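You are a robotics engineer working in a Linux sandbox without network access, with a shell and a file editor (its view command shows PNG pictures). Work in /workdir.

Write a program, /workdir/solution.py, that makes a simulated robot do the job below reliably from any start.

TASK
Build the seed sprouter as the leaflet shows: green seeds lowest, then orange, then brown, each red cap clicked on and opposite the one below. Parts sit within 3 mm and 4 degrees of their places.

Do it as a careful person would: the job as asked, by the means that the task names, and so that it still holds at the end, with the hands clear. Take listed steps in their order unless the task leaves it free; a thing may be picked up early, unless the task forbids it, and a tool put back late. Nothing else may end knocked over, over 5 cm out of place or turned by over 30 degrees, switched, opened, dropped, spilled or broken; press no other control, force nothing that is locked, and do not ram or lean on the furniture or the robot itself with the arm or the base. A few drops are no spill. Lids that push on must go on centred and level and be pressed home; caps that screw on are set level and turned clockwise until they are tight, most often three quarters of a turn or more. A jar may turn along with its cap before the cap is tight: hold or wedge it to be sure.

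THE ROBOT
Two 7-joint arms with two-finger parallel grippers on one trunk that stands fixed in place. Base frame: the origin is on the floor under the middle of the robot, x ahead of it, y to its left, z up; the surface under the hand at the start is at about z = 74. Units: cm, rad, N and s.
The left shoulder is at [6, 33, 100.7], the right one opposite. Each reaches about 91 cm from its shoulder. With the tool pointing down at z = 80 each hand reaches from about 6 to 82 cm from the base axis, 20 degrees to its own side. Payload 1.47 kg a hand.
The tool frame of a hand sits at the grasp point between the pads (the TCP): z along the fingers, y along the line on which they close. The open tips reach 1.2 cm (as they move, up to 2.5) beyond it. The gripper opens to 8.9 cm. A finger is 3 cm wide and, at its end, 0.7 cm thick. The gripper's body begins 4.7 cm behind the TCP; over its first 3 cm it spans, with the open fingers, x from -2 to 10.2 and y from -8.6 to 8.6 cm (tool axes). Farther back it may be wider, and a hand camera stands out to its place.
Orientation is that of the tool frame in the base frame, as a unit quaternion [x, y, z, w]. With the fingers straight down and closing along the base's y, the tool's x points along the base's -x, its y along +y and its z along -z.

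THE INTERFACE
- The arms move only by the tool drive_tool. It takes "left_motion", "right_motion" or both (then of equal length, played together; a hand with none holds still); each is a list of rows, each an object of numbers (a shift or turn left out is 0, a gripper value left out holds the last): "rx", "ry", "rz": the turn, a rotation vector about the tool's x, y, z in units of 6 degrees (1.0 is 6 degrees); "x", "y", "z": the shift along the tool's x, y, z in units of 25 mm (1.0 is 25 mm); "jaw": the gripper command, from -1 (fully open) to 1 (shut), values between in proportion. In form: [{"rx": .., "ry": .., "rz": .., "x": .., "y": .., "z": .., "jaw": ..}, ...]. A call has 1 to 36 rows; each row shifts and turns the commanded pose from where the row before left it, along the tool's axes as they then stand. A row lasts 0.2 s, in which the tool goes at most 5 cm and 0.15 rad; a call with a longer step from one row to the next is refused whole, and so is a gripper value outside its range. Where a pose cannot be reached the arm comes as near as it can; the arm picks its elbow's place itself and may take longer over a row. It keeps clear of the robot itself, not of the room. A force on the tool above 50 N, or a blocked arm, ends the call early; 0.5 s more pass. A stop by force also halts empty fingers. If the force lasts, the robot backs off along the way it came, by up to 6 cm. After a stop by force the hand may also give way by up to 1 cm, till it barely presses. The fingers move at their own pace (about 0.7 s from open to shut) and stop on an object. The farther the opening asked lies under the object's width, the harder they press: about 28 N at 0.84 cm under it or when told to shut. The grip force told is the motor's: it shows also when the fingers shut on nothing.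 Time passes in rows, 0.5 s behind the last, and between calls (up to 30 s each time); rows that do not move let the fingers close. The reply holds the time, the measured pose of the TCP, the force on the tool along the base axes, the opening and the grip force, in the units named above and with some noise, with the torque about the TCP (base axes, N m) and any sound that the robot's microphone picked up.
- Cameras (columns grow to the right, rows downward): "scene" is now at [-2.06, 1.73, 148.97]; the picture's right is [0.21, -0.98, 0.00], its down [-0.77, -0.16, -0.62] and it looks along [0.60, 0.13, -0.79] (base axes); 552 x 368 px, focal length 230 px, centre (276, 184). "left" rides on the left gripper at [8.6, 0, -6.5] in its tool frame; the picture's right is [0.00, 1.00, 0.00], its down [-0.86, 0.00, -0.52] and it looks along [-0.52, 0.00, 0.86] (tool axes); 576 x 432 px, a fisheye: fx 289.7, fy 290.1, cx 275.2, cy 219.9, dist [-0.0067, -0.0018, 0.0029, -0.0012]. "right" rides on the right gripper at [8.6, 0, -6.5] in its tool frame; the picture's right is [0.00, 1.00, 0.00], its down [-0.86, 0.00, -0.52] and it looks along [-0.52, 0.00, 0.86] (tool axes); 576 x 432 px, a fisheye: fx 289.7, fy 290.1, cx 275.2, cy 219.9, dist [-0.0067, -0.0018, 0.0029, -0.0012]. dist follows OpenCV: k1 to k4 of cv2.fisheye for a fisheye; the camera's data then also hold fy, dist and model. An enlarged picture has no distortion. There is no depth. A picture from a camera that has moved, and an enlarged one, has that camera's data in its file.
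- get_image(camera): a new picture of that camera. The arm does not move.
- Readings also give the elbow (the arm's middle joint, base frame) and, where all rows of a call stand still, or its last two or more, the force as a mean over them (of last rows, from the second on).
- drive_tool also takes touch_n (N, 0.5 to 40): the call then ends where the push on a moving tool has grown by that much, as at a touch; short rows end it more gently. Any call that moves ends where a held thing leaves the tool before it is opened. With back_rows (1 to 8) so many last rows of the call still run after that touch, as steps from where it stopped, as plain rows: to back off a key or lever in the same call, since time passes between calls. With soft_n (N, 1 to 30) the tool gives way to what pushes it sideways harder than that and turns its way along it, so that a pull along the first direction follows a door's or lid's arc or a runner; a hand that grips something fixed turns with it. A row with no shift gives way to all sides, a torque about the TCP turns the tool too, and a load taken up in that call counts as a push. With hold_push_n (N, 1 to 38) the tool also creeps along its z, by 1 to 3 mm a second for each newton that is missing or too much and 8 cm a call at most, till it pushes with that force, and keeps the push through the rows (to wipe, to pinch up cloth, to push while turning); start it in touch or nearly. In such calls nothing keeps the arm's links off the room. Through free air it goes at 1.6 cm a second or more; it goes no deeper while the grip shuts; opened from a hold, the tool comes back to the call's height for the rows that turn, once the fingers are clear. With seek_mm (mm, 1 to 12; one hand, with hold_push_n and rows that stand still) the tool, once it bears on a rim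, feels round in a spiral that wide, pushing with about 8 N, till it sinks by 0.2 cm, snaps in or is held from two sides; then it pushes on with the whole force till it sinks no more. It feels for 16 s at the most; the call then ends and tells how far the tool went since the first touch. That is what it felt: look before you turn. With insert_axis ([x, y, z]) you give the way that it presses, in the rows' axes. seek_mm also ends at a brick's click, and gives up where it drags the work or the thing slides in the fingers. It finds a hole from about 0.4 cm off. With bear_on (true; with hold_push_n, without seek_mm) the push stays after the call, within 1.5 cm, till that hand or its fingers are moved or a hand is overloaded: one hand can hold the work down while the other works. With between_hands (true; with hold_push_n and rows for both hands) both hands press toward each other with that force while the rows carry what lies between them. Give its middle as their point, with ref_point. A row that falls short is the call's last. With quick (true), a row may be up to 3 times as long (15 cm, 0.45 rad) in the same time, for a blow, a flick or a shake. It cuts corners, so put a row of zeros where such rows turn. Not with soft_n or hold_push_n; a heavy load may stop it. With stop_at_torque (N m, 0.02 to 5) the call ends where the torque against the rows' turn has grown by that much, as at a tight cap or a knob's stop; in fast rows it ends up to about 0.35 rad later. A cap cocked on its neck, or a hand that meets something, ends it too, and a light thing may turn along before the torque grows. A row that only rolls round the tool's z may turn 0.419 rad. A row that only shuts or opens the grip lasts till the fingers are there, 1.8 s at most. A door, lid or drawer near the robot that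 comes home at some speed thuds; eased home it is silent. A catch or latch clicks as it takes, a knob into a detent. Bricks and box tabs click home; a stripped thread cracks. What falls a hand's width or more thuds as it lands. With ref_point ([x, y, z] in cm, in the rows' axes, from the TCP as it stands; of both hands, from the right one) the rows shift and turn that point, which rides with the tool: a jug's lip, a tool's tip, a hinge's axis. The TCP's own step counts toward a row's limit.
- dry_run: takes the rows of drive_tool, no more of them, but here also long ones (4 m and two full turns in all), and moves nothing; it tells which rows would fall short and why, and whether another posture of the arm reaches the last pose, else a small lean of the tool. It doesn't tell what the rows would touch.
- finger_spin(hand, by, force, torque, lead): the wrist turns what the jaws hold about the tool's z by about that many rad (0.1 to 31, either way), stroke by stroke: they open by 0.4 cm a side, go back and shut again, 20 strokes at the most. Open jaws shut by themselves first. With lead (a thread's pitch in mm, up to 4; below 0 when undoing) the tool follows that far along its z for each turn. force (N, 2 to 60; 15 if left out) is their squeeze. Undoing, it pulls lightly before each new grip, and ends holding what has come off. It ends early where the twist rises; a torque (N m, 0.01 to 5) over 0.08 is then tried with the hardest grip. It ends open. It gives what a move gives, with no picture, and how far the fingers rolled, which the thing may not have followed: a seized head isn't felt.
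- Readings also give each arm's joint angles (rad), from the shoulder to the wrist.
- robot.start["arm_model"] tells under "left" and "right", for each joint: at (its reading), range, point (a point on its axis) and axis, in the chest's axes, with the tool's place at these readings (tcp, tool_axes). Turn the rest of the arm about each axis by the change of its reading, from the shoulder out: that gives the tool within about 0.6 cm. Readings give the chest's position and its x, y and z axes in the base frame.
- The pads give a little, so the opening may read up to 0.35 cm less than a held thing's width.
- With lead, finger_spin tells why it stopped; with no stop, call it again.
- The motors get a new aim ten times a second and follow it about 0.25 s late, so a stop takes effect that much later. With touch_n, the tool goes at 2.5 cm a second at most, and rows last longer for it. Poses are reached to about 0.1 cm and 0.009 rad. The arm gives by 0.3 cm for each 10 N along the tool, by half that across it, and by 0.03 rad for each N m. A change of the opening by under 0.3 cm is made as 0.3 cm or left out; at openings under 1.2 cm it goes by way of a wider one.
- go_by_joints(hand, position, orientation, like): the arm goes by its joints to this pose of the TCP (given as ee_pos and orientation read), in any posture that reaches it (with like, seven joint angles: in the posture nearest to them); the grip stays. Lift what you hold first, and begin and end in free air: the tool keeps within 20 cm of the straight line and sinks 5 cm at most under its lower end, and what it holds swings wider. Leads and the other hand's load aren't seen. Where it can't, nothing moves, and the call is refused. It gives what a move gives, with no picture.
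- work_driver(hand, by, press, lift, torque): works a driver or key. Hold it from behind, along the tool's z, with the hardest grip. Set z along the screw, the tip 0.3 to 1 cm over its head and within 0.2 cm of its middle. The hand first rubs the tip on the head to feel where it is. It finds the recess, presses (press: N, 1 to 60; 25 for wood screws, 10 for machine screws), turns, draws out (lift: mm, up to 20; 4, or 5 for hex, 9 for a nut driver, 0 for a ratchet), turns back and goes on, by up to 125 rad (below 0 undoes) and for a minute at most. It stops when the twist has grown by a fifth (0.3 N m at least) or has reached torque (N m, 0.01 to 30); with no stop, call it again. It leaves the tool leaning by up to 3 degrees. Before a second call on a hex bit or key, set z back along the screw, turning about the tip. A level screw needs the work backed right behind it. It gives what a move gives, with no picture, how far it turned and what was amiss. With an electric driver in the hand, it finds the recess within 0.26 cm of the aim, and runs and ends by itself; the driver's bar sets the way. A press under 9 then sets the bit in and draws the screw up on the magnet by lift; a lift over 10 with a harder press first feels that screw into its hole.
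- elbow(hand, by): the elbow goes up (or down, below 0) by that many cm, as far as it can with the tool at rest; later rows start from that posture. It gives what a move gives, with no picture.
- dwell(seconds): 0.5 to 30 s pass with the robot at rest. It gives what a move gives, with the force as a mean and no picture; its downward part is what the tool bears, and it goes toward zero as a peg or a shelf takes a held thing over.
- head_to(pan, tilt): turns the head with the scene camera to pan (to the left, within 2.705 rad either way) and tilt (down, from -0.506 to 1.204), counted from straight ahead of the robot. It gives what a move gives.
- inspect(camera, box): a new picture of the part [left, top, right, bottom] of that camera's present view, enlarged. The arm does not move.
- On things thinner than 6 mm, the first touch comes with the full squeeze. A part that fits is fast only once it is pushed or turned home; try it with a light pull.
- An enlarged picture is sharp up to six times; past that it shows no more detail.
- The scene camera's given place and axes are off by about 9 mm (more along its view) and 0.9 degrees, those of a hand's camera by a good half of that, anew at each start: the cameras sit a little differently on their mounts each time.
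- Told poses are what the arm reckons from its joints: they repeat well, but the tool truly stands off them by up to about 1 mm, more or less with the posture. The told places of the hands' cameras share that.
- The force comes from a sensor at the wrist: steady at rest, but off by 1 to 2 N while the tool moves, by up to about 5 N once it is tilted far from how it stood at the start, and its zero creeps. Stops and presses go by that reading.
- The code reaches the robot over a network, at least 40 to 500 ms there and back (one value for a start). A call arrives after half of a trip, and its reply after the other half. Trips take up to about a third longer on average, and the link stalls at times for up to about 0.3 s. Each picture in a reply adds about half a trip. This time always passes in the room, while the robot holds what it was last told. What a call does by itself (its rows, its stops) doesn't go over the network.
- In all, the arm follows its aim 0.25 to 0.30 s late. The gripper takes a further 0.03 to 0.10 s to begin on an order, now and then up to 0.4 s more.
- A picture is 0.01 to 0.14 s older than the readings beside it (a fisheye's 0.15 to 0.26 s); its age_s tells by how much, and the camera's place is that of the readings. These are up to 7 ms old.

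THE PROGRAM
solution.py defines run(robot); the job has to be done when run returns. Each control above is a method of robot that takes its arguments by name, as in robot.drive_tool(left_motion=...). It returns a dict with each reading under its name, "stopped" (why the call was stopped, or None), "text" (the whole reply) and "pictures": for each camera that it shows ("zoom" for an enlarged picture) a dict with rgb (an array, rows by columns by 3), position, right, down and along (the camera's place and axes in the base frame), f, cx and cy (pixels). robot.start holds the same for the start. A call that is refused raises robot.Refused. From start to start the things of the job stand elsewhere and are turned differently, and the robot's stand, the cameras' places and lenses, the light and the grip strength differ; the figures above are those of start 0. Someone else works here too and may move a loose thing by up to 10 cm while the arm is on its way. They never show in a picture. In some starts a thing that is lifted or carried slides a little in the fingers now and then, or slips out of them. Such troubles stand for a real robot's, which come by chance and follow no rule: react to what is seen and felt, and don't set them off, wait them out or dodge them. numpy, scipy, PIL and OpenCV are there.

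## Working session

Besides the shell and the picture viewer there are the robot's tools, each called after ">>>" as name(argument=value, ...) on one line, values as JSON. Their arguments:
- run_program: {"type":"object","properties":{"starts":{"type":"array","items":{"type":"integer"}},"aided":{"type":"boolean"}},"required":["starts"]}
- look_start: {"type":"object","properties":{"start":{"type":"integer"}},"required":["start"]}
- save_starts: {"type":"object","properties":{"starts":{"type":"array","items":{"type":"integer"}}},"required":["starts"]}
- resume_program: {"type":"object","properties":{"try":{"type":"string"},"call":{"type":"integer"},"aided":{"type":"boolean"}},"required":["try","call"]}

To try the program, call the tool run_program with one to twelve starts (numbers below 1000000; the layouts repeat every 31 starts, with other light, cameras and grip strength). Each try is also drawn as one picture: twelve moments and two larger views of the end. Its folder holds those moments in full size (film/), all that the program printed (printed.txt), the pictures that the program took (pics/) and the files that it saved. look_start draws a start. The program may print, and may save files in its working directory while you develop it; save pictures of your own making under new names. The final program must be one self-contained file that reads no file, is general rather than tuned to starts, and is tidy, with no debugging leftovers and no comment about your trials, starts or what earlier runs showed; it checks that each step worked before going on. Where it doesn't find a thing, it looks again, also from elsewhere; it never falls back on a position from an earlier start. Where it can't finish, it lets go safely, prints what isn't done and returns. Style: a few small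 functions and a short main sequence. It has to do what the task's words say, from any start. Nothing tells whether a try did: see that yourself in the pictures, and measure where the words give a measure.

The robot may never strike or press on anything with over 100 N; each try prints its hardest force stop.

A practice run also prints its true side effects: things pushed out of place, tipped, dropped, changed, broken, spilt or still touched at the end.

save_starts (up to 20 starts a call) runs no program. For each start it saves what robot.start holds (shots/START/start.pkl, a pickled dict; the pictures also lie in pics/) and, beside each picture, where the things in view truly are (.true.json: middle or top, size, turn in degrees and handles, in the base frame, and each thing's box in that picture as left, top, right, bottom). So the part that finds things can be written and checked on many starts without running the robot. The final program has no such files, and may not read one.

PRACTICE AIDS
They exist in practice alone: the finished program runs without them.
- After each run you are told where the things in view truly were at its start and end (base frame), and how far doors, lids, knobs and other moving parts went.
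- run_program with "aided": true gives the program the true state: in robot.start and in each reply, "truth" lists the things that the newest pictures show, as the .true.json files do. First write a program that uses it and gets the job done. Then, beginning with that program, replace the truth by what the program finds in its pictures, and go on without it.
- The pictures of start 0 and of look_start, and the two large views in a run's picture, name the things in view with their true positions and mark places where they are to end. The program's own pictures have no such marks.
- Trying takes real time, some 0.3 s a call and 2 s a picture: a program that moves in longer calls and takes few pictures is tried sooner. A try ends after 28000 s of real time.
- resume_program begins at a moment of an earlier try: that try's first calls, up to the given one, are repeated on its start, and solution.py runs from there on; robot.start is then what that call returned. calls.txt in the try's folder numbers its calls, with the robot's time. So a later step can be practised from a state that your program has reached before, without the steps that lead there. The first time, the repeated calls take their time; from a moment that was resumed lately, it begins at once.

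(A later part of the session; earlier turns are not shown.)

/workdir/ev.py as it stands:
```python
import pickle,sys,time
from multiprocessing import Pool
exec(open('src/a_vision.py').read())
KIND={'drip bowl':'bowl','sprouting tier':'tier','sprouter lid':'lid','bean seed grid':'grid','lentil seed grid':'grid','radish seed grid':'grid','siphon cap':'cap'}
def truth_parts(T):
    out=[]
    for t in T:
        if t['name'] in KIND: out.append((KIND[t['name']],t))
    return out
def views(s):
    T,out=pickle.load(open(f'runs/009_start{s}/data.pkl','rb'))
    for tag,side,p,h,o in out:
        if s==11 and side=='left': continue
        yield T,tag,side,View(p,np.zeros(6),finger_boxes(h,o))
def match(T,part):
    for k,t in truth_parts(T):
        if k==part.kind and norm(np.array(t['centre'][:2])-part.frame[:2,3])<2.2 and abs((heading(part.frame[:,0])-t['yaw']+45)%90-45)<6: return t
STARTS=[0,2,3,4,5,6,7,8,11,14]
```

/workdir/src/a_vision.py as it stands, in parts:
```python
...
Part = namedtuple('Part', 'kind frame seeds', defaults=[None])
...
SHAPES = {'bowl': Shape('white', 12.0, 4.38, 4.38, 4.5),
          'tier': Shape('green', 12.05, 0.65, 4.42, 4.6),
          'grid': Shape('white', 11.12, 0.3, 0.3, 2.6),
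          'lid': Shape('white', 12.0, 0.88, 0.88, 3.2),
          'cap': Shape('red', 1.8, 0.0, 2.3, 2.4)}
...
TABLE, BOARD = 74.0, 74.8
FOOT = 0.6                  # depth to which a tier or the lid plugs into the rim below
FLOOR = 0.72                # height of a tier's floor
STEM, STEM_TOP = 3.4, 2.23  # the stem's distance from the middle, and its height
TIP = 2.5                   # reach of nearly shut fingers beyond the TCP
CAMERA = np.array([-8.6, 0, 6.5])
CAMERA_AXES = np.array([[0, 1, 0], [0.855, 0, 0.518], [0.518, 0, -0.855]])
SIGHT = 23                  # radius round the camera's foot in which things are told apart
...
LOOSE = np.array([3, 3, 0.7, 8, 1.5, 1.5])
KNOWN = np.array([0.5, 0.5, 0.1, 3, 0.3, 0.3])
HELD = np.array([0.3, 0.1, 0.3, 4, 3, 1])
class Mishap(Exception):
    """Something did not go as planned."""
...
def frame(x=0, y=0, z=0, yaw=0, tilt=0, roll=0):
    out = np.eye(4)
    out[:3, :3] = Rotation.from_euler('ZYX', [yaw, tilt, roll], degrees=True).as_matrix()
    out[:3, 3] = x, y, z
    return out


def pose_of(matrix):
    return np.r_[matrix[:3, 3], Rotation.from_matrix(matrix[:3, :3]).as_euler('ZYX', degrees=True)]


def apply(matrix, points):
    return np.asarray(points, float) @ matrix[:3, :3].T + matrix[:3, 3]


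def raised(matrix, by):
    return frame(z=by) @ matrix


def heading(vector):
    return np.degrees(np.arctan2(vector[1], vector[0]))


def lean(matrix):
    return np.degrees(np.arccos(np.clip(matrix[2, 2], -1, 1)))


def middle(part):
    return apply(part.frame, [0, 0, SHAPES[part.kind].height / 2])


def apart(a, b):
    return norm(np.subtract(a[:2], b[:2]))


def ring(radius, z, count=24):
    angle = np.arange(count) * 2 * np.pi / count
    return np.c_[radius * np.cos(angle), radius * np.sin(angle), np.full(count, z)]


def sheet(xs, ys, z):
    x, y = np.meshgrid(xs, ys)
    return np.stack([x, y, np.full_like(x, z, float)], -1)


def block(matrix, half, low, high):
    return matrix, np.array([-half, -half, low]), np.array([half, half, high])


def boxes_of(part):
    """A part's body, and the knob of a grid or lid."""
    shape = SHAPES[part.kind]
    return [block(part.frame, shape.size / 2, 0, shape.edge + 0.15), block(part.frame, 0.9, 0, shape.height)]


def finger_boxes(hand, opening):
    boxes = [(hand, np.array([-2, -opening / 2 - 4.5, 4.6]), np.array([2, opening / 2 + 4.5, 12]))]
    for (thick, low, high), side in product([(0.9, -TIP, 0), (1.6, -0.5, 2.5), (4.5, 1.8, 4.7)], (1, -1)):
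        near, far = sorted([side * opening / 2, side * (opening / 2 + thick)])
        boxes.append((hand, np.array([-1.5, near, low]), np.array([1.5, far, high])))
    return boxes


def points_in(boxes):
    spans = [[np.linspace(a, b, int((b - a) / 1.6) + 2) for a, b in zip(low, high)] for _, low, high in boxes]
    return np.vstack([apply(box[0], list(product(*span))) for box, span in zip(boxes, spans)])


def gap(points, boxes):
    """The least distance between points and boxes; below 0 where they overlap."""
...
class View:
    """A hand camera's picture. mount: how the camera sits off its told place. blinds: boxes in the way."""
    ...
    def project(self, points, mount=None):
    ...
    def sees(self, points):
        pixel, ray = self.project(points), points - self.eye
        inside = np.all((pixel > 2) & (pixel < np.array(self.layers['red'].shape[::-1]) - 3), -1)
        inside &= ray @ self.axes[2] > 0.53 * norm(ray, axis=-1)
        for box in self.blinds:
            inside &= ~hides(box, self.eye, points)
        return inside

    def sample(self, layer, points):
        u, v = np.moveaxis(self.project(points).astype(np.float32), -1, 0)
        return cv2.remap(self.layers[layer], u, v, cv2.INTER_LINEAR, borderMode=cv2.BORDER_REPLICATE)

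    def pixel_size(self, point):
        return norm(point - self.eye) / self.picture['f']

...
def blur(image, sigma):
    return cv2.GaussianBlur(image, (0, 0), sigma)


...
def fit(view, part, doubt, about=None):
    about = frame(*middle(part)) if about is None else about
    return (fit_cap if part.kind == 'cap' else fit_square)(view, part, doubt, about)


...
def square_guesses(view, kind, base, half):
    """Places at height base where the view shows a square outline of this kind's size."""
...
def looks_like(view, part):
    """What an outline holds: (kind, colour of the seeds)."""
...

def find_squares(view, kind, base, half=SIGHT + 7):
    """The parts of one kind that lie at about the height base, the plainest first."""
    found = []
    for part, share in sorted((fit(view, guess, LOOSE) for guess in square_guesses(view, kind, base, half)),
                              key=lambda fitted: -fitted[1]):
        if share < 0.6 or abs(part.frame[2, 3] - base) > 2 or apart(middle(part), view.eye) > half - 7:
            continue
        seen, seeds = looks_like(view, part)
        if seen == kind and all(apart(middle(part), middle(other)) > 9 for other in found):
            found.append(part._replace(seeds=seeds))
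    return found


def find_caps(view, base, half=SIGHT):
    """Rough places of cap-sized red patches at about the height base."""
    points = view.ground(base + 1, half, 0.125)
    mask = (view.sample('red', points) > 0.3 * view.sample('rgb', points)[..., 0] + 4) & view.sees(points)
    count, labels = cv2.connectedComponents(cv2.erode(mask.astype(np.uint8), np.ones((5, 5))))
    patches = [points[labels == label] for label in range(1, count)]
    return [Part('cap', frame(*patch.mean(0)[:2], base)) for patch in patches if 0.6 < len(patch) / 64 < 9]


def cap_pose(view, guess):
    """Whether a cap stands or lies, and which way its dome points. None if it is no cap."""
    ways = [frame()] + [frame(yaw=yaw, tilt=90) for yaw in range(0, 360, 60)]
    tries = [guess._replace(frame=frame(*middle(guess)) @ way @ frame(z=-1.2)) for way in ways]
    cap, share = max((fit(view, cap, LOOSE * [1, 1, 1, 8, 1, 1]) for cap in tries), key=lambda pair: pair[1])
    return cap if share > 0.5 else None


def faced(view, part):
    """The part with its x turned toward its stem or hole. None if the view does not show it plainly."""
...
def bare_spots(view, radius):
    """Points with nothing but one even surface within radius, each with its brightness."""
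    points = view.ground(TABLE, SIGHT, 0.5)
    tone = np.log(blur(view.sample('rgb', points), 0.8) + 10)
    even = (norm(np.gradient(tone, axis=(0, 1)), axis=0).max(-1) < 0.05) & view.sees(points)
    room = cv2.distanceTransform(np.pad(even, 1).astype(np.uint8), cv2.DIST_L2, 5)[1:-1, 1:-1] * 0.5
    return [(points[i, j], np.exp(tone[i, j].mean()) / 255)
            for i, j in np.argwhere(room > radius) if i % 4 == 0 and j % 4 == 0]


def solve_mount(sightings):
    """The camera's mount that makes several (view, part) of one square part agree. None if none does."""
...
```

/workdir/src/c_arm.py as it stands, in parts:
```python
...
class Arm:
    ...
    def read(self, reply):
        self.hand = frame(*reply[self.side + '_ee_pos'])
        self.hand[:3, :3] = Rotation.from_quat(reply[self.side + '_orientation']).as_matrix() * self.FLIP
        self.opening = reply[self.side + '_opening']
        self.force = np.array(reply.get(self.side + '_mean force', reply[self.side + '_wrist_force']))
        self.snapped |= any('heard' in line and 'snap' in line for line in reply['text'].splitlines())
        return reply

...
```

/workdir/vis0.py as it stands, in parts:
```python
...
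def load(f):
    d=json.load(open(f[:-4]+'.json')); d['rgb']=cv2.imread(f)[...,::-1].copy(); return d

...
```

```bash
cd /workdir && cat > e5.py <<'E'
exec(open('ev.py').read())
for s in STARTS:
  for T,tag,side,v in views(s):
    if tag in('drip bowl','B'):
        t=[t for t in T if t['name']=='drip bowl'][0]
        G=square_guesses(v,'bowl',74,30); g=min(G,key=lambda g:apart(middle(g),t['centre']))
        p,share=fit(v,g,LOOSE)
        axis=np.arange(-5,5.01,0.125);across = sheet([5.45, 5.86, 6.3], axis, 4.38)
        rims = [v.sample('white', apply(p.frame @ frame(yaw=90 * k), across)) + 1 for k in range(4)]
        points, radius = apply(p.frame, sheet(axis, axis, 4.38)), np.hypot(*np.meshgrid(axis, axis))
        grey=v.sample('rgb',points).mean(-1)+1
        print(s,tag,np.round(pose_of(p.frame),1),round(share,2),np.round([np.median(rim[:, 1] / rim[:, ::2].max(1)) for rim in rims],2),np.median(abs(grey / blur(grey, 3) - 1)[radius > 4.4]).round(3),looks_like(v,p))
E
python3 e5.py
cat > e6.py <<'E'
exec(open('ev.py').read())
D=[]
for s in STARTS:
    for T,tag,side,v in views(s):
        if tag=='cap':
            t=min([t for k,t in truth_parts(T) if k=='cap'],key=lambda t:apart(t['centre'],v.eye))
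            c=cap_pose(v,Part('cap',frame(t['centre'][0],t['centre'][1],74.4)))
            red, bright = blur(v.layers['red'], 1), blur(v.layers['rgb'][..., 0], 1)
            mask = (red > 0.3 * bright + 4) & (red > 0.5 * cv2.dilate(red, np.ones((9, 9))))
            mask = cv2.morphologyEx(mask.astype(np.uint8), cv2.MORPH_CLOSE, np.ones((9, 9)))
            P=[p[:,0] for p in cv2.findContours(mask,0,1)[0] if cv2.contourArea(p)>3000]
            p=min(P,key=lambda p:apart(p.mean(0),v.project(middle(c))))
            d=ring(1,0,48)[:,:2].T
            D.append((v,c,(p@d).max(0)+.4))
def prof(x): return [(x[0],0),(0.9,x[1]),(0.9,x[2]),(x[3],x[4]),(x[5],x[6]),(0.3,x[7]),(0,x[8])]
def res(x):
    m=np.vstack([ring(r,z,36) for r,z in prof(x[:9])]); out=[]
    for i,(v,c,e) in enumerate(D):
        a=frame(*middle(c)); M=a@frame(*x[9+4*i:13+4*i])@inv(a)@c.frame
        out.append(((v.project(apply(M,m))@d).max(0)-e)*v.pixel_size(middle(c)))
    return np.r_[np.concatenate(out)/0.01,(x[:9]-x0[:9])/.1,x[9:]/3]
x0=np.r_[.84,.06,2.1,.86,2.2,.66,2.31,2.38,2.4,np.zeros(4*len(D))]
r=least_squares(res,x0,max_nfev=15); print(np.round(prof(r.x),3).tolist(),np.std(res(x0)),np.std(r.fun)); print(np.round(r.x[9:].reshape(-1,4)[:,2],2))
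E
python3 e6.py
```

```text
0 B [64.5 18.6 74.6 88.1 -0.1 -0.4] 1.0 [1.21 1.22 1.6  1.16] 0.02 ('bowl', None)
0 drip bowl [64.5 18.4 74.6 87.9  0.2 -0.4] 1.0 [1.18 1.36 1.45 1.24] 0.038 ('bowl', None)
2 B [64.7 18.  75.2 -1.3 -0.6  0.4] 1.0 [1.17 1.22 1.16 1.5 ] 0.022 ('bowl', None)
2 drip bowl [65.2 15.3 72.7 -1.4  1.5  0.1] 0.66 [1.27 0.98 0.94 0.73] 0.019 (None, None)
3 B [57.9 27.2 73.1 74.8 -0.2  0. ] 0.95 [1.16 1.31 1.17 1.34] 0.018 ('bowl', None)
3 drip bowl [57.8 27.4 73.2 74.9  0.5  0.1] 1.0 [1.27 1.25 1.46 1.37] 0.035 ('bowl', None)
4 B [64.1 13.  73.5 84.3 -0.1 -0.4] 1.0 [1.29 1.21 1.41 1.16] 0.015 ('bowl', None)
4 drip bowl [64.  13.  73.5 84.2 -0.1 -0.3] 1.0 [1.19 1.32 1.48 1.29] 0.035 ('bowl', None)
5 B [63.1 27.5 74.1 -0.2 -0.3 -0.1] 0.87 [1.02 1.14 1.21 1.24] 0.018 (None, None)
5 drip bowl [63.1 27.6 73.9 -0.1 -0.  -0.1] 1.0 [1.36 1.3  1.31 1.52] 0.041 ('bowl', None)
6 B [57.3 24.3 73.8  2.1  0.1  0.5] 0.99 [1.32 1.17 1.4  1.31] 0.018 ('bowl', None)
6 drip bowl [57.4 24.3 73.8  2.   0.2 -0. ] 1.0 [1.35 1.2  1.3  1.48] 0.037 ('bowl', None)
7 B [63.7 18.2 74.  83.5  0.4 -0.2] 0.94 [1.22 1.22 1.56 1.25] 0.025 ('bowl', None)
7 drip bowl [63.6 18.2 73.9 83.4  0.6 -0.4] 1.0 [1.21 1.33 1.43 1.33] 0.037 ('bowl', None)
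8 B [57.9 18.1 73.9 -0.1  0.1  0. ] 1.0 [1.31 1.2  1.41 1.65] 0.019 ('bowl', None)
8 drip bowl [57.8 18.1 73.8 -0.2 -0.  -0.1] 1.0 [1.35 1.2  1.28 1.48] 0.037 ('bowl', None)
14 B [59.1  8.4 74.5 75.4  0.2 -0.4] 1.0 [1.45 1.35 1.41 1.3 ] 0.022 ('bowl', None)
14 drip bowl [59.   8.3 74.3 75.3 -0.  -0.3] 1.0 [1.25 1.3  1.52 1.4 ] 0.042 ('bowl', None)
[[0.83, 0.0], [0.9, 0.056], [0.9, 2.163], [0.845, 2.255], [0.531, 2.417], [0.3, 2.455], [0.0, 2.4]] 1.1435933434165773 0.494907368451461
[-0.28 -0.31 -0.28 -0.26 -0.28 -0.25 -0.32 -0.31 -0.09 -0.28 -0.31 -0.07
 -0.27 -0.3  -0.28 -0.31 -0.26 -0.06 -0.28 -0.32 -0.06 -0.26 -0.27 -0.26
 -0.29 -0.28 -0.04 -0.28 -0.32 -0.07]
```

```bash
cd /workdir && sed -i 's/^CAP_PROFILE = .*/CAP_PROFILE = [(0.83, 0), (0.895, 0.06), (0.895, 2.11), (0.83, 2.2), (0.52, 2.35), (0.3, 2.39), (0, 2.4)]/' src/a_vision.py && cat > src/c_arm.py <<'E'


# ---------------------------------------------------------------- arms

class Arm:
    FLIP = np.array([-1, 1, -1])                        # between the hand's axes and the tool's
    POSTURE = [0.4, -0.5, -0.4, 2.4, -0.2, 1.3, -1.3]   # joints with the elbow up, far from their limits

    def __init__(self, robot, side):
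        self.robot, self.side, self.sign = robot, side, 1 if side == 'left' else -1
        self.shoulder = np.add(robot.start['arm_model'][side]['point'][0], robot.start['chest position'])
        self.home = frame(33, self.sign * 45, 104, self.sign * 120)
        self.mount, self.load, self.snapped = np.zeros(6), None, False   # load: a part in the hand's frame
        self.read(robot.start)

    def read(self, reply):
        self.hand = frame(*reply[self.side + '_ee_pos'])
        self.hand[:3, :3] = Rotation.from_quat(reply[self.side + '_orientation']).as_matrix() * self.FLIP
        self.opening, self.joints = reply[self.side + '_opening'], np.array(reply[self.side + '_joint angles'])
        self.force = np.array(reply.get(self.side + '_mean force', reply[self.side + '_wrist_force']))
        self.snapped |= any('heard' in line and 'snap' in line for line in reply['text'].splitlines())
        return reply['stopped']

    def held(self):
        return self.load._replace(frame=self.hand @ self.load.frame)

    def body(self, opening):
        """Points of the fingers, camera, wrist and load, in the hand's frame."""
        bulk = [(frame(), np.array([-11, -3, 4.7]), np.array([0, 3, 11])), block(frame(), 5, 8, 18)]
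        return points_in(finger_boxes(frame(), opening) + bulk + (boxes_of(self.load) if self.load else []))

    def twist(self, hand):
        """The hand's yaw from the line shoulder to hand, counted the way the wrist can turn."""
        twist = self.sign * (heading(hand[:2, 0]) - heading(hand[:2, 3] - self.shoulder[:2]))
        mid = 180 + (np.degrees(self.joints[6]) if hand is self.hand else 3)
        return (twist - mid + 180) % 360 + mid - 180

    def strain(self, hand):
        """How awkward a pose is: under 1 is easy, infinite is out of reach."""
        x, y, z = apply(inv(hand), self.shoulder)
        span, twist = np.hypot(z - 24.7, np.hypot(x, y) - 7.6), self.twist(hand)
        if not (20 < span < 63.8 and 25 < twist < 345):
            return np.inf
        return ((span - 44) / 16) ** 4 + ((twist - 180) / 135) ** 4

    def path(self, goals, step, turn):
        hands = []
        for start, goal in zip([self.hand, *goals], goals):
            ends = [pose_of(start), pose_of(goal)]
            for pose, hand in zip(ends, (start, goal)):
                pose[3] = heading(hand[:2, 3] - self.shoulder[:2]) + self.sign * self.twist(hand)
            change = ends[1] - ends[0]
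            count = int(max(norm(change[:3]) / step, norm(change[3:]) / turn)) + 1
            hands += [frame(*pose) for pose in np.linspace(*ends, count + 1)[1:]]
        return hands

    def rows(self, hands):
        rows = []
        for here, there in zip([self.hand, *hands], hands):
            delta = inv(here) @ there
            spin = Rotation.from_matrix(delta[:3, :3]).as_rotvec(degrees=True)
            numbers = np.r_[delta[:3, 3] * self.FLIP / 2.5, spin * self.FLIP / 6]
            rows.append(dict(zip(('x', 'y', 'z', 'rx', 'ry', 'rz'), numbers.tolist())))
        return rows

    def drive(self, rows, **options):
        """Plays the rows. Gives the reason if they were stopped."""
        for first in range(0, len(rows), 36):
            stopped = self.read(self.robot.drive_tool(**{self.side + '_motion': rows[first:first + 36]}, **options))
            if stopped:
                return stopped

    def move(self, *goals):
        """Goes through the goals and comes to rest at the last."""
        for way in (goals, goals[-1:], goals[-1:]):
            stopped = self.drive(self.rows(self.path(way, 3.0, 6.5)) + [{}] * 2)
            if stopped:
                raise Mishap(f'the {self.side} arm was stopped: {stopped}')
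            if np.abs(self.hand - goals[-1]).max() < 0.3:
                return
        raise Mishap(f'the {self.side} arm fell short')

    def feel(self, goal, step=0.2, force=3.5):
        """Goes slowly toward goal until it touches. Gives the height left to go."""
        self.drive(self.rows(self.path([goal], step, 2.0)), touch_n=force)
        return self.hand[2, 3] - goal[2, 3]

    def rise(self, by):
        self.drive(self.rows(self.path([raised(self.hand, 1), raised(self.hand, by)], 1.0, 2.0)) + [{}])

    def set_jaws(self, opening):
        self.drive([{'jaw': 1 - 2 * opening / 8.9}])

    def can_follow(self, *goals):
        try:
            reply = self.robot.dry_run(**{self.side + '_motion': self.rows(self.path(goals, 25, 60))})
        except self.robot.Refused:
            return False
        return not any('fall short' in key for key in reply)

    def relax(self):
        """At home, brings the joints back to their easy posture."""
        if np.abs(self.joints - self.POSTURE).max() > 0.8:
            turn = Rotation.from_matrix(self.home[:3, :3] * self.FLIP).as_quat()
            self.read(self.robot.go_by_joints(hand=self.side, position=self.home[:3, 3].tolist(),
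                                              orientation=turn.tolist(), like=self.POSTURE))

    def view(self, blinds=()):
        blinds = [*blinds, *finger_boxes(self.hand, self.opening)]
        return View(self.robot.get_image(camera=self.side)['pictures'][self.side], self.mount, blinds)

    def view_of(self, part):
        """A picture to fit part to: an enlarged one for a cap."""
        if part.kind != 'cap':
            return self.view()
        lens = dict(self.robot.start['pictures'][self.side], position=apply(self.hand, CAMERA))
        lens['right'], lens['down'], lens['along'] = CAMERA_AXES @ self.hand[:3, :3].T
        aim = View(lens, self.mount)
        half = max(3 / aim.pixel_size(middle(part)), 48)
        pixel = np.clip(aim.project(middle(part)), half, np.array(lens['rgb'].shape[1::-1]) - half)
        box = [int(edge) for edge in (*(pixel - half), *(pixel + half))]
        return View(self.robot.inspect(camera=self.side, box=box)['pictures']['zoom'], self.mount)

    def lookout(self, eye, tilt, twist):
        """A hand pose with about this twist that puts the camera at eye, or as near to it as the arm gets."""
        for back in range(0, 30, 4):
            place = eye + np.r_[(self.shoulder - eye)[:2] * back / apart(eye, self.shoulder), 0]
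            hands = [frame(*place, yaw, tilt) @ frame(*-CAMERA) for yaw in range(0, 360, 15)]
            for hand in sorted(hands, key=lambda h: self.strain(h) + abs(self.twist(h) - twist) / 60)[:3]:
                if np.isfinite(self.strain(hand)) and self.can_follow(hand):
                    return hand
        raise Mishap(f'the {self.side} camera cannot be brought there')
E
cat > src/d_cell.py <<'E'


# ---------------------------------------------------------------- grips

Grip = namedtuple('Grip', 'frame opening cost')   # frame: the hand's, in the part's frame
Plan = namedtuple('Plan', 'arm grip goal')


def pinch(x, z, yaw, tilt):
    """A hand that leans by tilt about its pads; upright, its TCP would stand at x and z."""
    return frame(x, 0, z - 1.5 + 1.3 * np.sin(np.radians(tilt)), yaw, tilt) @ frame(z=1.5)


def is_lying(part):
    return part.kind == 'cap' and lean(part.frame) > 45


def grips_on(part):
    """Tiers are taken by a wall, grids and the lid by the knob, caps by the barrel."""
    if part.kind == 'tier':
        return [Grip(frame(yaw=wall) @ pinch(5.875, 5.0, yaw, tilt), 2.4, tilt / 12)
                for wall, yaw, tilt in product(range(0, 360, 90), (90, 270), (0, 12, 24))]
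    if is_lying(part):
        level = inv(part.frame) @ frame(*middle(part), heading(part.frame[:, 2])) @ frame(z=-0.9)
        return [Grip(level @ pinch(0, 2.75, yaw, tilt), 3.4 if yaw % 180 else 2.8, tilt / 12 + (yaw % 180) / 90)
                for yaw, tilt in product(range(0, 360, 90), (0, 12, 24))]
    height, opening = {'grid': (3.3, 3.0), 'lid': (3.6, 4.2), 'cap': (3.2, 2.8)}[part.kind]
    askew = 0 if part.kind == 'cap' else 1.5
    return [Grip(pinch(0, height, yaw, tilt), opening, tilt / 12 + askew * bool(yaw % 90))
            for yaw, tilt in product(range(0, 360, 30), (0, 12, 24))]


def tipping_grip(cap):
    """The grip on a lying cap from which a turn of the wrist stands it up."""
    hand = frame(*middle(cap), heading(-cap.frame[:, 2]), -12) @ frame(-0.55, 0, 2.1)
    return Grip(inv(cap.frame) @ hand, 2.8, 0)


def walls_of(tier):
    return [(tier.frame @ frame(yaw=yaw), np.array([5.72, -6, 0]), np.array([6, 6, 4.6])) for yaw in range(0, 360, 90)]


# ---------------------------------------------------------------- the table and what is on it

class Bench:
    """Both arms, the loose things last seen and the stack, which is known by its top rim."""
    LOOKOUTS = [(56, 46), (56, 16), (57, -12), (40, -22), (38, 8), (38, 38), (70, -28), (72, 0),
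                (70, 30), (66, 60), (46, 66), (50, -42)]
    HOVER = 6.5

    def __init__(self, robot):
        self.left, self.right = self.arms = Arm(robot, 'left'), Arm(robot, 'right')
        self.active, self.things, self.rim = self.right, [], None
        self.chance = np.random.default_rng(0)

    def stack(self):
        """The stack as a box, if it has been found."""
        return [block(self.rim.frame, 6.1, TABLE - self.rim.frame[2, 3], 4.6)] if self.rim else []

    def obstacles(self, but=None):
        """Boxes of all known things but one. The top of the stack is hollow."""
        boxes = [box for thing in self.things if not but or apart(middle(thing), middle(but)) > 1.5
                 for box in boxes_of(thing)]
        return boxes + walls_of(self.rim) + [block(self.rim.frame, 6.1, -20, 0)] if self.rim else boxes

    def travel(self, arm, goal):
        """Parks the other arm. Then goes up, across and down to goal, no higher than needed."""
        if arm is not self.active:
            self.park(self.active)
            self.active = arm
        body, boxes = arm.body(arm.opening), self.stack() + [block(frame(), 200, 0, BOARD + 4.6)]
        for height in range(82, 116, 2):
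            way = [raised(hand, max(height - hand[2, 3], 0)) for hand in (arm.hand, goal)]
            across = arm.path(way, 4, 15)[len(arm.path(way[:1], 4, 15)) - 1:]
            if all(gap(apply(hand, body), boxes) > 1.2 for hand in across):
                break
        arm.move(*way, goal)

    def park(self, arm):
        self.active = arm
        self.travel(arm, arm.home)
        arm.relax()

    def look(self, arm, eye, tilt=20, twist=150):
        self.travel(arm, arm.lookout(np.array(eye, float), tilt, twist))

    def scan(self, spot, arm=None):
        """Looks down on spot and notes the loose things there. Gives the arm and its view."""
        arm = arm or min(self.arms, key=lambda a: apart(a.shoulder, spot) - 8 * (a is self.active))
        self.look(arm, [*spot[:2], max(104, self.rim.frame[2, 3] + 20 if self.rim else 0)])
        view = arm.view(self.stack())
        found = find_caps(view, TABLE + 0.4)
        for kind in ('tier', 'grid', 'lid') + (() if self.rim else ('bowl',)):
            found += find_squares(view, kind, TABLE if kind == 'bowl' else BOARD)
        self.things = found + [thing for thing in self.things if not self.outdated(thing, view, found)]
        return arm, view

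    @staticmethod
    def outdated(thing, view, found):
        if any(thing.kind == new.kind and apart(middle(thing), middle(new)) < SHAPES[new.kind].size for new in found):
            return True
        outline = middle(thing) + ring(0.7 * SHAPES[thing.kind].size, 0)
        return apart(middle(thing), view.eye) < SIGHT - 5 and view.sees(outline).all()

    def study(self, thing):
        """A thing's exact pose, seen from right above. None if it is not there."""
        for _ in range(3):
            arm, view = self.scan(middle(thing))
            alike = [new for new in self.things if new.kind == thing.kind and apart(middle(new), middle(thing)) < 12]
            if not alike:
                return None
            moved, thing = thing, min(alike, key=lambda new: apart(middle(new), middle(thing)))
            if apart(middle(thing), middle(moved)) < 4:
                return cap_pose(arm.view_of(thing), thing) if thing.kind == 'cap' else faced(view, thing)

    def search(self, kind, seeds=None):
        """Yields the loose parts of a kind: first where they were last seen, then from all over the table."""
        tried = []
        for spot in [None] + self.LOOKOUTS:
            if spot:
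                self.scan(spot)
            hints = [thing for thing in self.things if thing.kind == kind]
            for hint in sorted(hints, key=lambda t: (t.seeds != seeds, apart(middle(t), self.left.shoulder))):
                if all(apart(middle(hint), place) > 2 for place in tried):
                    tried.append(middle(hint))
                    part = self.study(hint)
                    if part and seeds in (None, part.seeds):
                        yield part
        raise Mishap(f'no {kind} is to be found where it can be taken')

    def calibrate(self, arm, spots):
        """Finds how the arm's camera sits, from views of a grid or the lid from many sides."""
        for spot in spots:
            self.scan(spot, arm)
            flat = [thing for thing in self.things if thing.kind in ('grid', 'lid')]
            part, sightings = min(flat, key=lambda t: apart(middle(t), spot), default=None), []
            for twist, tilt, offset in zip((60, 110, 160, 210, 255, 300), (25, 0, 30, 5, 10, 28), ring(5, 20, 6)[::-1]):
                if part:
                    self.look(arm, middle(part) + offset, tilt, twist)
                    view = arm.view()
                    seen, share = fit(view, fit(view, part, LOOSE)[0], LOOSE)
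                    sightings += [(view, seen)] * int(share > 0.8)
            mount = solve_mount(sightings) if len(sightings) > 4 else None
            if mount is not None:
                arm.mount = mount
                return
        raise Mishap(f'the {arm.side} camera could not be checked against a grid or the lid')

    # ------------------------------------------------------------ carrying

    def plan(self, arm, part, grips, goals, extra=()):
        """The easiest clear way to take part and set it at one of the goals (frame, cost). None if there is none."""
        boxes, options = self.obstacles(but=part), []

        def crowding(hand, grip):
            room = gap(apply(hand, bodies[grip.opening]), [*boxes, *extra])
            return np.inf if room < -0.1 else 3 * max(0.7 - room, 0)
        bodies = {grip.opening: arm.body(grip.opening) for grip in grips}
        for grip in grips:
            grasp = part.frame @ grip.frame
            cost = grip.cost + arm.strain(grasp)
            cost += crowding(grasp, grip) if np.isfinite(cost) else 0
            for goal, price in goals if np.isfinite(cost) else ():
                turn = abs(arm.twist(grasp) - arm.twist(goal @ grip.frame)) / 400
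                total = cost + price + turn + arm.strain(goal @ grip.frame) + 0.3 * self.chance.random()
                options += [(total, grip, goal)] * bool(np.isfinite(total))
        options = sorted(options, key=lambda option: option[0])[:150]
        options = [(cost + crowding(goal @ grip.frame, grip), grip, goal) for cost, grip, goal in options]
        for cost, grip, goal in sorted(options, key=lambda option: option[0])[:12]:
            grasp, release = part.frame @ grip.frame, goal @ grip.frame
            if np.isfinite(cost) and arm.can_follow(raised(grasp, 12), grasp, raised(grasp, 12),
                                                    raised(release, 10), release):
                return Plan(arm, grip, goal)

    def take(self, plan, part):
        """Grips and lifts part. Gives the pose of the hand at the grip."""
        arm, grip = plan.arm, plan.grip
        arm.set_jaws(grip.opening)
        self.travel(arm, raised(part.frame @ grip.frame, self.HOVER))
        seen, share = fit(arm.view_of(part), part, KNOWN)
        if share < 0.45 or norm(middle(seen) - middle(part)) > 0.8:
            raise Mishap(f'the {part.kind} is no longer where it was seen')
        grasp = seen.frame @ grip.frame
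        arm.move(raised(grasp, 4))
        short = arm.feel(grasp)
        if short > 0.5:
            raise Mishap(f'the fingers met something on their way to the {part.kind}')
        arm.move(raised(grasp, short + 0.12 if short > 0.08 else 0))
        arm.set_jaws(0)
        if part.kind != 'tier' and arm.opening < 1.0:
            raise Mishap(f'the fingers missed the {part.kind}')
        self.things = [thing for thing in self.things if apart(middle(thing), middle(part)) > 1.5]
        arm.load, grasp = seen._replace(frame=inv(arm.hand) @ seen.frame), arm.hand
        arm.load.frame[1, 3] = inv(grip.frame)[1, 3] if part.kind != 'cap' else arm.load.frame[1, 3]
        arm.rise(self.HOVER)
        return grasp

    def release(self, arm, opening):
        arm.set_jaws(opening)
        arm.load = None
        arm.rise(self.HOVER)

    def set_down(self, arm, hand, opening):
        """Lowers the load at hand until it bears, on the board or the table, and lets go."""
        self.travel(arm, raised(hand, self.HOVER))
        arm.move(raised(hand, 2.5))
        arm.feel(raised(hand, -1.5), 0.12, 2.5)
        self.things.append(arm.held())
        self.release(arm, opening)

    def restage(self, part):
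        """Sets part down where the left hand can take it well; a lying cap is stood up if it can be."""
        view = self.scan((44, 4))[1]
        spots = [(spot, tone) for spot, tone in bare_spots(view, 3.5 if part.kind == 'cap' else 9)
                 if 30 < spot[0] and 30 < apart(spot, self.left.shoulder) < 62 and apart(spot, middle(part)) > 5
                 and gap(spot + [0, 0, 1], self.stack()) > 13]
        arms = sorted(self.arms, key=lambda arm: apart(arm.shoulder, middle(part)))
        tasks = [(arm, [tipping_grip(part)], True) for arm in arms if is_lying(part)]
        for arm, grips, tipping in tasks + [(arm, grips_on(part), False) for arm in arms]:
            goals = []
            for (spot, tone), yaw in product(spots, [-90 * self.right.sign * -arm.sign] if tipping else range(0, 360, 90)):
                pass
E
```

```text
(no output)
```

```bash
cd /workdir && python3 - <<'E'
s=open('src/d_cell.py').read()
s=s.replace("""        arm.load.frame[1, 3] = inv(grip.frame)[1, 3] if part.kind != 'cap' else arm.load.frame[1, 3]
""","")
s=s[:s.index("    def restage(self")]
s+='''    def carry(self, plan, part, deliver):
        """Takes part and delivers it. After a mishap, whatever the hand still holds is put back."""
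        arm, origin = plan.arm, None
        try:
            origin = self.take(plan, part)
            deliver(plan)
        except Mishap:
            if arm.load:
                self.set_down(plan, origin)
            else:
                self.release(plan)
            raise

    def restage(self, part):
        """Sets part down where the left hand can take it well; a lying cap is stood up if it can be."""
        view = self.scan((44, 4))[1]
        spots = [(spot, apart(spot, (36, 6)) / 30 + (8 * tone if part.kind in ('grid', 'lid') else 0))
                 for spot, tone in bare_spots(view, 3.5 if part.kind == 'cap' else 8.5)
                 if spot[0] > 30 and apart(spot, self.left.shoulder) < 64 and apart(spot, middle(part)) > 5
                 and gap(spot + [0, 0, 1], self.stack()) > 11]
        spots = sorted(spots, key=lambda spot: spot[1])[:60]
        arms = sorted(self.arms, key=lambda arm: apart(arm.shoulder, middle(part)))
        for tipping, arm in product((True, False) if is_lying(part) else (False,), arms):
            if tipping:
                grips = [tipping_grip(part)]
                goals = [(frame(*spot + [0, 0, 1.75], yaw * arm.sign, 68) @ IN_TIPPING_HAND @ inv(grips[0].frame), cost)
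                         for (spot, cost), yaw in product(spots, (75, 90, 105))]
            else:
                grips, foot = grips_on(part), middle(part) - [0, 0, 0.9 if is_lying(part) else SHAPES[part.kind].height / 2]
                goals = [(frame(*spot + [0, 0, 0.4], yaw) @ frame(*-foot) @ part.frame, cost)
                         for (spot, cost), yaw in product(spots[:20], range(0, 360, 90))]
            if any(np.isfinite(arm.strain(part.frame @ grip.frame)) for grip in grips):
                plan = self.plan(arm, part, grips, goals)
                if plan:
                    self.carry(plan, part, lambda plan: self.set_down(plan, plan.goal @ plan.grip.frame))
                    return True
        return False


# ---------------------------------------------------------------- building

class Builder(Bench):
    ATTEMPTS = 10
    NUDGES = [(0, 0), (0, 0), (0.15, 0), (-0.15, 0), (0, 0.15), (0, -0.15), (0.3, 0), (-0.3, 0)]

    def prepare(self):
        for arm in self.arms:
            arm.set_jaws(6)
            self.park(arm)
        for arm in reversed(self.arms):
            self.calibrate(arm, sorted(self.LOOKOUTS[:6], key=lambda spot: (spot[0] < 50, -arm.sign * spot[1])))
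        self.rim = upright(next(self.search('bowl')))
        self.things = [thing for thing in self.things if thing.kind != 'bowl']

    def seats(self, kind):
        """The frames, on the present top of the stack, in which a part of this kind is at home."""
        if kind == 'cap':
            return [self.rim.frame @ frame(STEM, 0, FLOOR + 0.1, yaw) for yaw in range(0, 360, 30)]
        if kind == 'grid':
            return [self.rim.frame @ frame(z=FLOOR)]
        yaws = [180] if kind == self.rim.kind == 'tier' else range(0, 360, 90)
        return [self.rim.frame @ frame(z=SHAPES[self.rim.kind].height - FOOT, yaw=yaw) for yaw in yaws]

    def is_home(self, part):
        offsets = [inv(seat) @ part.frame for seat in self.seats(part.kind)]
        if part.kind == 'cap':
            return norm(offsets[0][:2, 3]) < 0.4 and abs(offsets[0][2, 3]) < 0.7 and lean(offsets[0]) < 10
        return any(abs(offset[2, 3]) < 0.25 and lean(offset) < 1.8
                   and (part.kind != 'tier' or abs(heading(offset[:, 0])) < 45) for offset in offsets)

    def inspect(self, kind):
        """Looks down on the stack, following it if it was moved. Gives the part of this kind on it, if any."""
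        arm, base, centre = self.left, self.seats(kind)[0][2, 3], middle(self.rim)
        for _ in range(3):
            self.look(arm, centre + [0, 0, 26])
            view = arm.view()
            covers = find_squares(view, kind, base, 19) if kind in ('tier', 'lid') else []
            tops = covers or outlines(view, self.rim.kind, self.rim.frame[2, 3], 19)
            if not tops:
                raise Mishap('the stack is not to be seen')
            centre = np.r_[middle(tops[0])[:2], centre[2]]
            if apart(centre, view.eye) < 3:
                break
        if covers:
            return faced(view, covers[0]) or covers[0]
        self.rim = upright(nearest_turn(tops[0], self.rim))
        if kind == 'grid':
            found = [grid for z in (base, base + 2, base + 4) for grid in find_squares(view, kind, z, 12)]
            return (faced(view, found[0]) or found[0]) if found else None
        caps = [cap for cap in find_caps(view, base, 8) if kind == 'cap' and gap(middle(cap), self.stack()) < -0.3]
        return cap_pose(arm.view_of(caps[0]), caps[0]) if caps else None

    def measure_in_hand(self, hand):
        """From a little ahead of and above hand, measures the stack's rim and how the load sits in the fingers."""
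        arm, turn = self.left, frame(0, 0, 0, *pose_of(hand)[3:])
        eye = middle(self.rim) + [*3 * turn[:2, 0], 22]
        self.travel(arm, frame(*eye) @ turn @ frame(*-CAMERA))
        view = arm.view()
        load, share = fit(arm.view_of(arm.held()) if arm.load.kind == 'cap' else view, arm.held(), HELD,
                          arm.hand @ frame(z=-1.5))
        if share < 0.4:
            raise Mishap(f'the {load.kind} is not seen in the fingers')
        arm.load = load._replace(frame=inv(arm.hand) @ load.frame)
        view.blinds += boxes_of(load)
        rim, share = fit(view, self.rim, KNOWN)
        if share < 0.55:
            raise Mishap('the stack is no longer where it was seen')
        self.rim = upright(rim)

    def fit_in(self, plan):
        """Lowers the load into its seat, trying again a little to the side if it lands too high."""
        arm, seat = plan.arm, inv(self.rim.frame) @ plan.goal
        for nudge in self.NUDGES:
            self.measure_in_hand(plan.goal @ plan.grip.frame)
            hand = self.rim.frame @ seat @ inv(arm.load.frame) @ frame(*nudge)
            arm.move(raised(hand, 6.5))
            arm.move(raised(hand, 4.8 if arm.load.kind == 'grid' else 2))
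            if arm.feel(raised(hand, -0.4), 0.14) < 0.4 + 0.28:
                return self.release(plan)
            arm.rise(self.HOVER)
        raise Mishap(f'the {arm.load.kind} does not go into its place')

    def click_cap(self):
        """Presses on the cap with shut fingers until it snaps on, yielding to any sideways push."""
        arm, top = self.left, FLOOR + SHAPES['cap'].height
        hand = min((self.rim.frame @ frame(STEM, 0, top + TIP, yaw) for yaw in (0, 180)), key=arm.strain)
        arm.set_jaws(0)
        self.travel(arm, raised(hand, 4))
        arm.move(raised(hand, 1.5))
        rest = arm.force
        if arm.feel(raised(hand, -0.6), 0.14) < 1.2:
            for _ in range(22):
                push = arm.force - rest
                if arm.snapped or arm.drive(arm.rows([frame(*0.03 * push[:2], -0.25) @ arm.hand]) + [{}] * 2):
                    break
        arm.rise(10)

    def bring(self, part):
        """Fits part if the left hand can do so as it lies, else sets it down afresh. False if neither can be done."""
        goals = [(seat, 0) for seat in self.seats(part.kind)]
        cap = boxes_of(Part('cap', self.seats('cap')[0])) if part.kind == 'grid' else []
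        grips = [] if is_lying(part) else grips_on(part)
        plan = self.plan(self.left, part, grips, goals, cap)
        if plan:
            self.carry(plan, part, self.fit_in)
        return bool(plan) or self.restage(part)

    def install(self, kind, seeds):
        """Works at one step until the stack is seen to have the part in its place."""
        self.left.snapped, part, trouble = False, None, 'it did not go into its place'
        for _ in range(self.ATTEMPTS):
            try:
                if not part:
                    next(loose for loose in self.search(kind, seeds) if self.bring(loose))
                elif self.is_home(part):
                    self.click_cap()
                else:
                    self.bring(part)
            except Mishap as mishap:
                trouble = str(mishap)
            part = self.inspect(kind)
            if part and self.is_home(part) and (kind != 'cap' or self.left.snapped):
                self.rim = upright(part) if kind == 'tier' else self.rim
                return
        raise Mishap(trouble)

    def withdraw(self):
        for arm in self.arms:
            self.park(arm)


def run(robot):
    steps = [step for seeds in ('green', 'orange', 'brown') for step in (('tier', None), ('cap', None), ('grid', seeds))]
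    steps.append(('lid', None))
    builder = Builder(robot)
    try:
        builder.prepare()
        while steps:
            builder.install(*steps[0])
            steps.pop(0)
    except Mishap as mishap:
        print(f'Stopped, as {mishap}. Not done:', ', '.join(' '.join(filter(None, step[::-1])) for step in steps))
    builder.withdraw()
'''
s=s.replace('''    def release(self, arm, opening):
        arm.set_jaws(opening)
        arm.load = None
        arm.rise(self.HOVER)

    def set_down(self, arm, hand, opening):
        """Lowers the load at hand until it bears, on the board or the table, and lets go."""
''','''    def release(self, plan):
        plan.arm.set_jaws(plan.grip.opening)
        plan.arm.load = None
        plan.arm.rise(self.HOVER)

    def set_down(self, plan, hand):
        """Lowers the load at hand until it bears, on the board or the table, and lets go."""
        arm = plan.arm
''').replace("        self.release(arm, opening)\n","        self.release(plan)\n")
s=s.replace('''    hand = frame(*middle(cap), heading(-cap.frame[:, 2]), -12) @ frame(-0.55, 0, 2.1)
''','''    hand = frame(*middle(cap), heading(-cap.frame[:, 2]), -12) @ IN_TIPPING_HAND
''').replace("Plan = namedtuple('Plan', 'arm grip goal')\n","Plan = namedtuple('Plan', 'arm grip goal')\nIN_TIPPING_HAND = frame(-0.55, 0, 2.1)            # the TCP from the middle of a cap that is to be stood up\n")
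open('src/d_cell.py','w').write(s)

s=open('src/a_vision.py').read()
a=s.index('def find_squares'); b=s.index('def find_caps')
s=s[:a]+'''def outlines(view, kind, base, half):
    """The outlines of one kind's size at about the height base, the plainest first."""
    fitted = [fit(view, guess, LOOSE) for guess in square_guesses(view, kind, base, half)]
    return [part for part, share in sorted(fitted, key=lambda pair: -pair[1])
            if share > 0.6 and abs(part.frame[2, 3] - base) < 2 and apart(middle(part), view.eye) < half - 7]


def find_squares(view, kind, base, half=SIGHT + 7):
    found = []
    for part in outlines(view, kind, base, half):
        seen, seeds = looks_like(view, part)
        if seen == kind and all(apart(middle(part), middle(other)) > 9 for other in found):
            found.append(part._replace(seeds=seeds))
    return found


'''+s[b:]
s=s.replace('''def apart(a, b):''','''def upright(part):
    return part._replace(frame=frame(*part.frame[:3, 3], heading(part.frame[:, 0])))


def nearest_turn(part, like):
    """The square part, with its frame turned by quarters to face as like does."""
    turns = [part.frame @ frame(yaw=90 * k) for k in range(4)]
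    return part._replace(frame=max(turns, key=lambda turn: turn[:, 0] @ like.frame[:, 0]))


def apart(a, b):''')
s=s.replace("if i % 4 == 0 and j % 4 == 0","if i % 5 == 0 and j % 5 == 0")
open('src/a_vision.py','w').write(s)
E
cat > dev.py <<'E'


# ---- development logging (not part of the final program)
import pickle, time, traceback
_run = run
_LOG = open('log.txt', 'w', buffering=1)
_S = dict(truth=[], n=0, depth=0, t=0)
_KIND = {'drip bowl': 'bowl', 'sprouting tier': 'tier', 'sprouter lid': 'lid', 'bean seed grid': 'grid', 'lentil seed grid': 'grid', 'radish seed grid': 'grid', 'siphon cap': 'cap'}
np.set_printoptions(suppress=True, linewidth=200)
def _f(x):
    if isinstance(x, Part):
        p = pose_of(x.frame); m = middle(x)
        if x.kind == 'cap': p[3:] = heading(x.frame[:, 2]), lean(x.frame), 0
        s = f"{x.kind}{':' + x.seeds if x.seeds else ''}({m[0]:.2f} {m[1]:.2f} {m[2]:.2f} | {p[3]:.1f} {p[4]:.1f} {p[5]:.1f})"
        ts = [t for t in _S['truth'] if _KIND.get(t['name']) == x.kind]
        if ts and m[2] > 50:
            t = min(ts, key=lambda t: norm(m - t['centre']))
            s += f" err{np.round(m - t['centre'], 2)} {(p[3] - t['yaw'] + 45) % 90 - 45:.1f} tt{t['tilt']}"
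        return s
    if isinstance(x, Plan): return f"{x.arm.side} grip{_f(x.grip.frame)} goal{_f(x.goal)}"
    if isinstance(x, Arm): return x.side
    if isinstance(x, View): return 'view'
    if isinstance(x, np.ndarray): return str(np.round(pose_of(x), 1) if x.shape == (4, 4) else np.round(x, 2))
    if isinstance(x, (float, np.floating)): return f'{x:.2f}'
    if isinstance(x, tuple): return '(' + ', '.join(map(_f, x)) + ')'
    if isinstance(x, list): return f'[{len(x)}]'
    if callable(x): return ''
    return str(x)
def _log(*a): print(f"{_S['n']:4d} " + ' ' * _S['depth'] + ' '.join(map(_f, a)), file=_LOG)
def _wrap(cls, name, before=True, extra=None):
    fn = getattr(cls, name)
    def w(self, *a, **k):
        if before: _log('>', name, *a)
        _S['depth'] += 1
        try: r = fn(self, *a, **k)
        except Mishap as e:
            if not hasattr(e, 'logged'): _log('!! MISHAP', name, e); e.logged = 1
            raise
        finally: _S['depth'] -= 1
        if r is not None or extra or not before: _log('<', name, *(() if before else a), '=', r, *(extra(self, *a) if extra else ()))
        return r
    setattr(cls, name, w)
for _n in ('install', 'take', 'restage', 'set_down', 'fit_in', 'click_cap'): _wrap(Builder, _n)
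for _n in ('study', 'plan', 'inspect', 'is_home'): _wrap(Builder, _n, False)
_wrap(Builder, 'calibrate', False, lambda s, arm, *a: (arm.mount,))
_wrap(Builder, 'scan', False, lambda s, *a: (' '.join(f"{t.kind[0]}{(t.seeds or '')[:1]}{middle(t)[0]:.0f},{middle(t)[1]:.0f}" for t in s.things),))
_wrap(Arm, 'feel', False, lambda s, g, *a: ('off', (s.hand - g)[:2, 3], 'F', s.force))
_fit = fit
def fit(view, part, doubt, about=None):
    r = _fit(view, part, doubt, about)
    if doubt is KNOWN or doubt is HELD:
        a = frame(*middle(part)) if about is None else about
        _log('fit', 'HELD' if doubt is HELD else 'KNOWN', r[0], 'share', r[1], 'step', np.round(pose_of(inv(a) @ r[0].frame @ inv(part.frame) @ a), 2))
        pickle.dump((view.picture, view.mount, view.blinds, tuple(part), doubt, about), open(f"fit{_S['n']:04d}_{part.kind}_{'H' if doubt is HELD else 'K'}.pkl", 'wb'))
    return r
class _Robot:
    def __init__(s, r): s.r = r; s.start = r.start; s.Refused = r.Refused
    def __getattr__(s, name):
        def call(**k):
            _S['n'] += 1
            try: r = getattr(s.r, name)(**k)
            except s.r.Refused as e: _log('REFUSED', name, e); raise
            if r.get('truth') and name in ('get_image', 'inspect'): _S['truth'] = r['truth']
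            heard = [l for l in r['text'].splitlines() if 'heard' in l]
            if heard or (r['stopped'] and 'touch_n' not in k): _log('~', name, r['stopped'], *heard)
            elif r['stopped'] and 'touch' not in str(r['stopped']): _log('~', name, r['stopped'])
            if name == 'dry_run' and any('fall short' in key for key in r): _log('~ dry', str([v for key, v in r.items() if 'fall short' in key])[:160])
            if name == 'go_by_joints': _log('~ joints', str(r[k['hand'] + '_joint angles']))
            if name == 'drive_tool' and len(list(k.values())[0]) == 3 and abs(list(k.values())[0][0].get('z', 0) - 0.1) < 0.004: _log('~ press', str(r.get('left_mean force')), str(r['left_ee_pos']))
            return r
        return call
def run(robot):
    t = time.process_time()
    try: _run(_Robot(robot))
    except Exception: traceback.print_exc(file=_LOG); print('CRASH')
    print('calls', _S['n'], 'cpu', round(time.process_time() - t))
E
cat > mk.sh <<'E'
#!/bin/sh
cd /workdir; cat src/a_vision.py src/c_arm.py src/d_cell.py > final.py
if [ "$1" = final ]; then cp final.py solution.py; else cat final.py dev.py > solution.py; fi
python3 -c "import ast;ast.parse(open('solution.py').read())"; wc -l final.py
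E
chmod +x mk.sh; ./mk.sh
```

```text
924 final.py
```

>>> run_program(starts=[0], aided=true)

```text
start 0: the program ran to its end; ended at 363 s after 212 calls; force stops 0; side effects: none; picture: runs/010_start0/film.png
truly, at the start (base frame, cm): drip bowl middle [64.2, 18.5, 76.2], turned -92.0 degrees; sprouting tier middle [50.3, 51.8, 77.1], turned -83.0 degrees; bean seed grid middle [46.8, 1.7, 76.1], turned 28.0 degrees; sprouting tier middle [49.0, 35.1, 77.1], turned 124.0 degrees; lentil seed grid middle [66.2, -0.4, 76.1], turned 163.0 degrees; sprouting tier middle [64.4, 52.0, 77.1], turned 3.0 degrees; radish seed grid middle [74.4, -14.8, 76.1], turned 87.0 degrees; sprouter lid middle [67.5, 38.4, 76.4], turned -83.0 degrees; siphon cap middle [48.2, -10.8, 75.7], turned 66.0 degrees; siphon cap middle [41.0, -16.6, 74.9], turned -98.0 degrees; siphon cap middle [60.9, -10.1, 75.7], turned 48.0 degrees; seed board middle [61.0, -6.5, 74.4], turned -90.0 degrees; tier board middle [58.9, 45.1, 74.4], turned -83.0 degrees
truly, at the end (base frame, cm): drip bowl middle [64.2, 18.5, 76.2], turned -92.0 degrees; sprouting tier middle [50.3, 51.8, 77.1], turned -83.0 degrees; bean seed grid middle [46.8, 1.7, 76.1], turned 28.0 degrees; sprouting tier middle [64.2, 18.4, 80.2], turned 88.0 degrees; lentil seed grid middle [66.2, -0.4, 76.1], turned 163.0 degrees; sprouting tier middle [64.4, 52.0, 77.1], turned 3.0 degrees; radish seed grid middle [74.4, -14.8, 76.1], turned 87.0 degrees; sprouter lid middle [67.5, 38.4, 76.4], turned -83.0 degrees; siphon cap middle [64.4, 21.8, 80.0], turned -84.0 degrees; siphon cap middle [41.0, -16.6, 74.9], turned -98.0 degrees; siphon cap middle [60.9, -10.1, 75.7], turned 48.0 degrees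; tier board middle [58.9, 45.1, 74.4], turned -83.0 degrees
Stopped, as the cap is no longer where it was seen. Not done: cap, green grid, tier, cap, orange grid, tier, cap, brown grid, lid
calls 212 cpu 50
```

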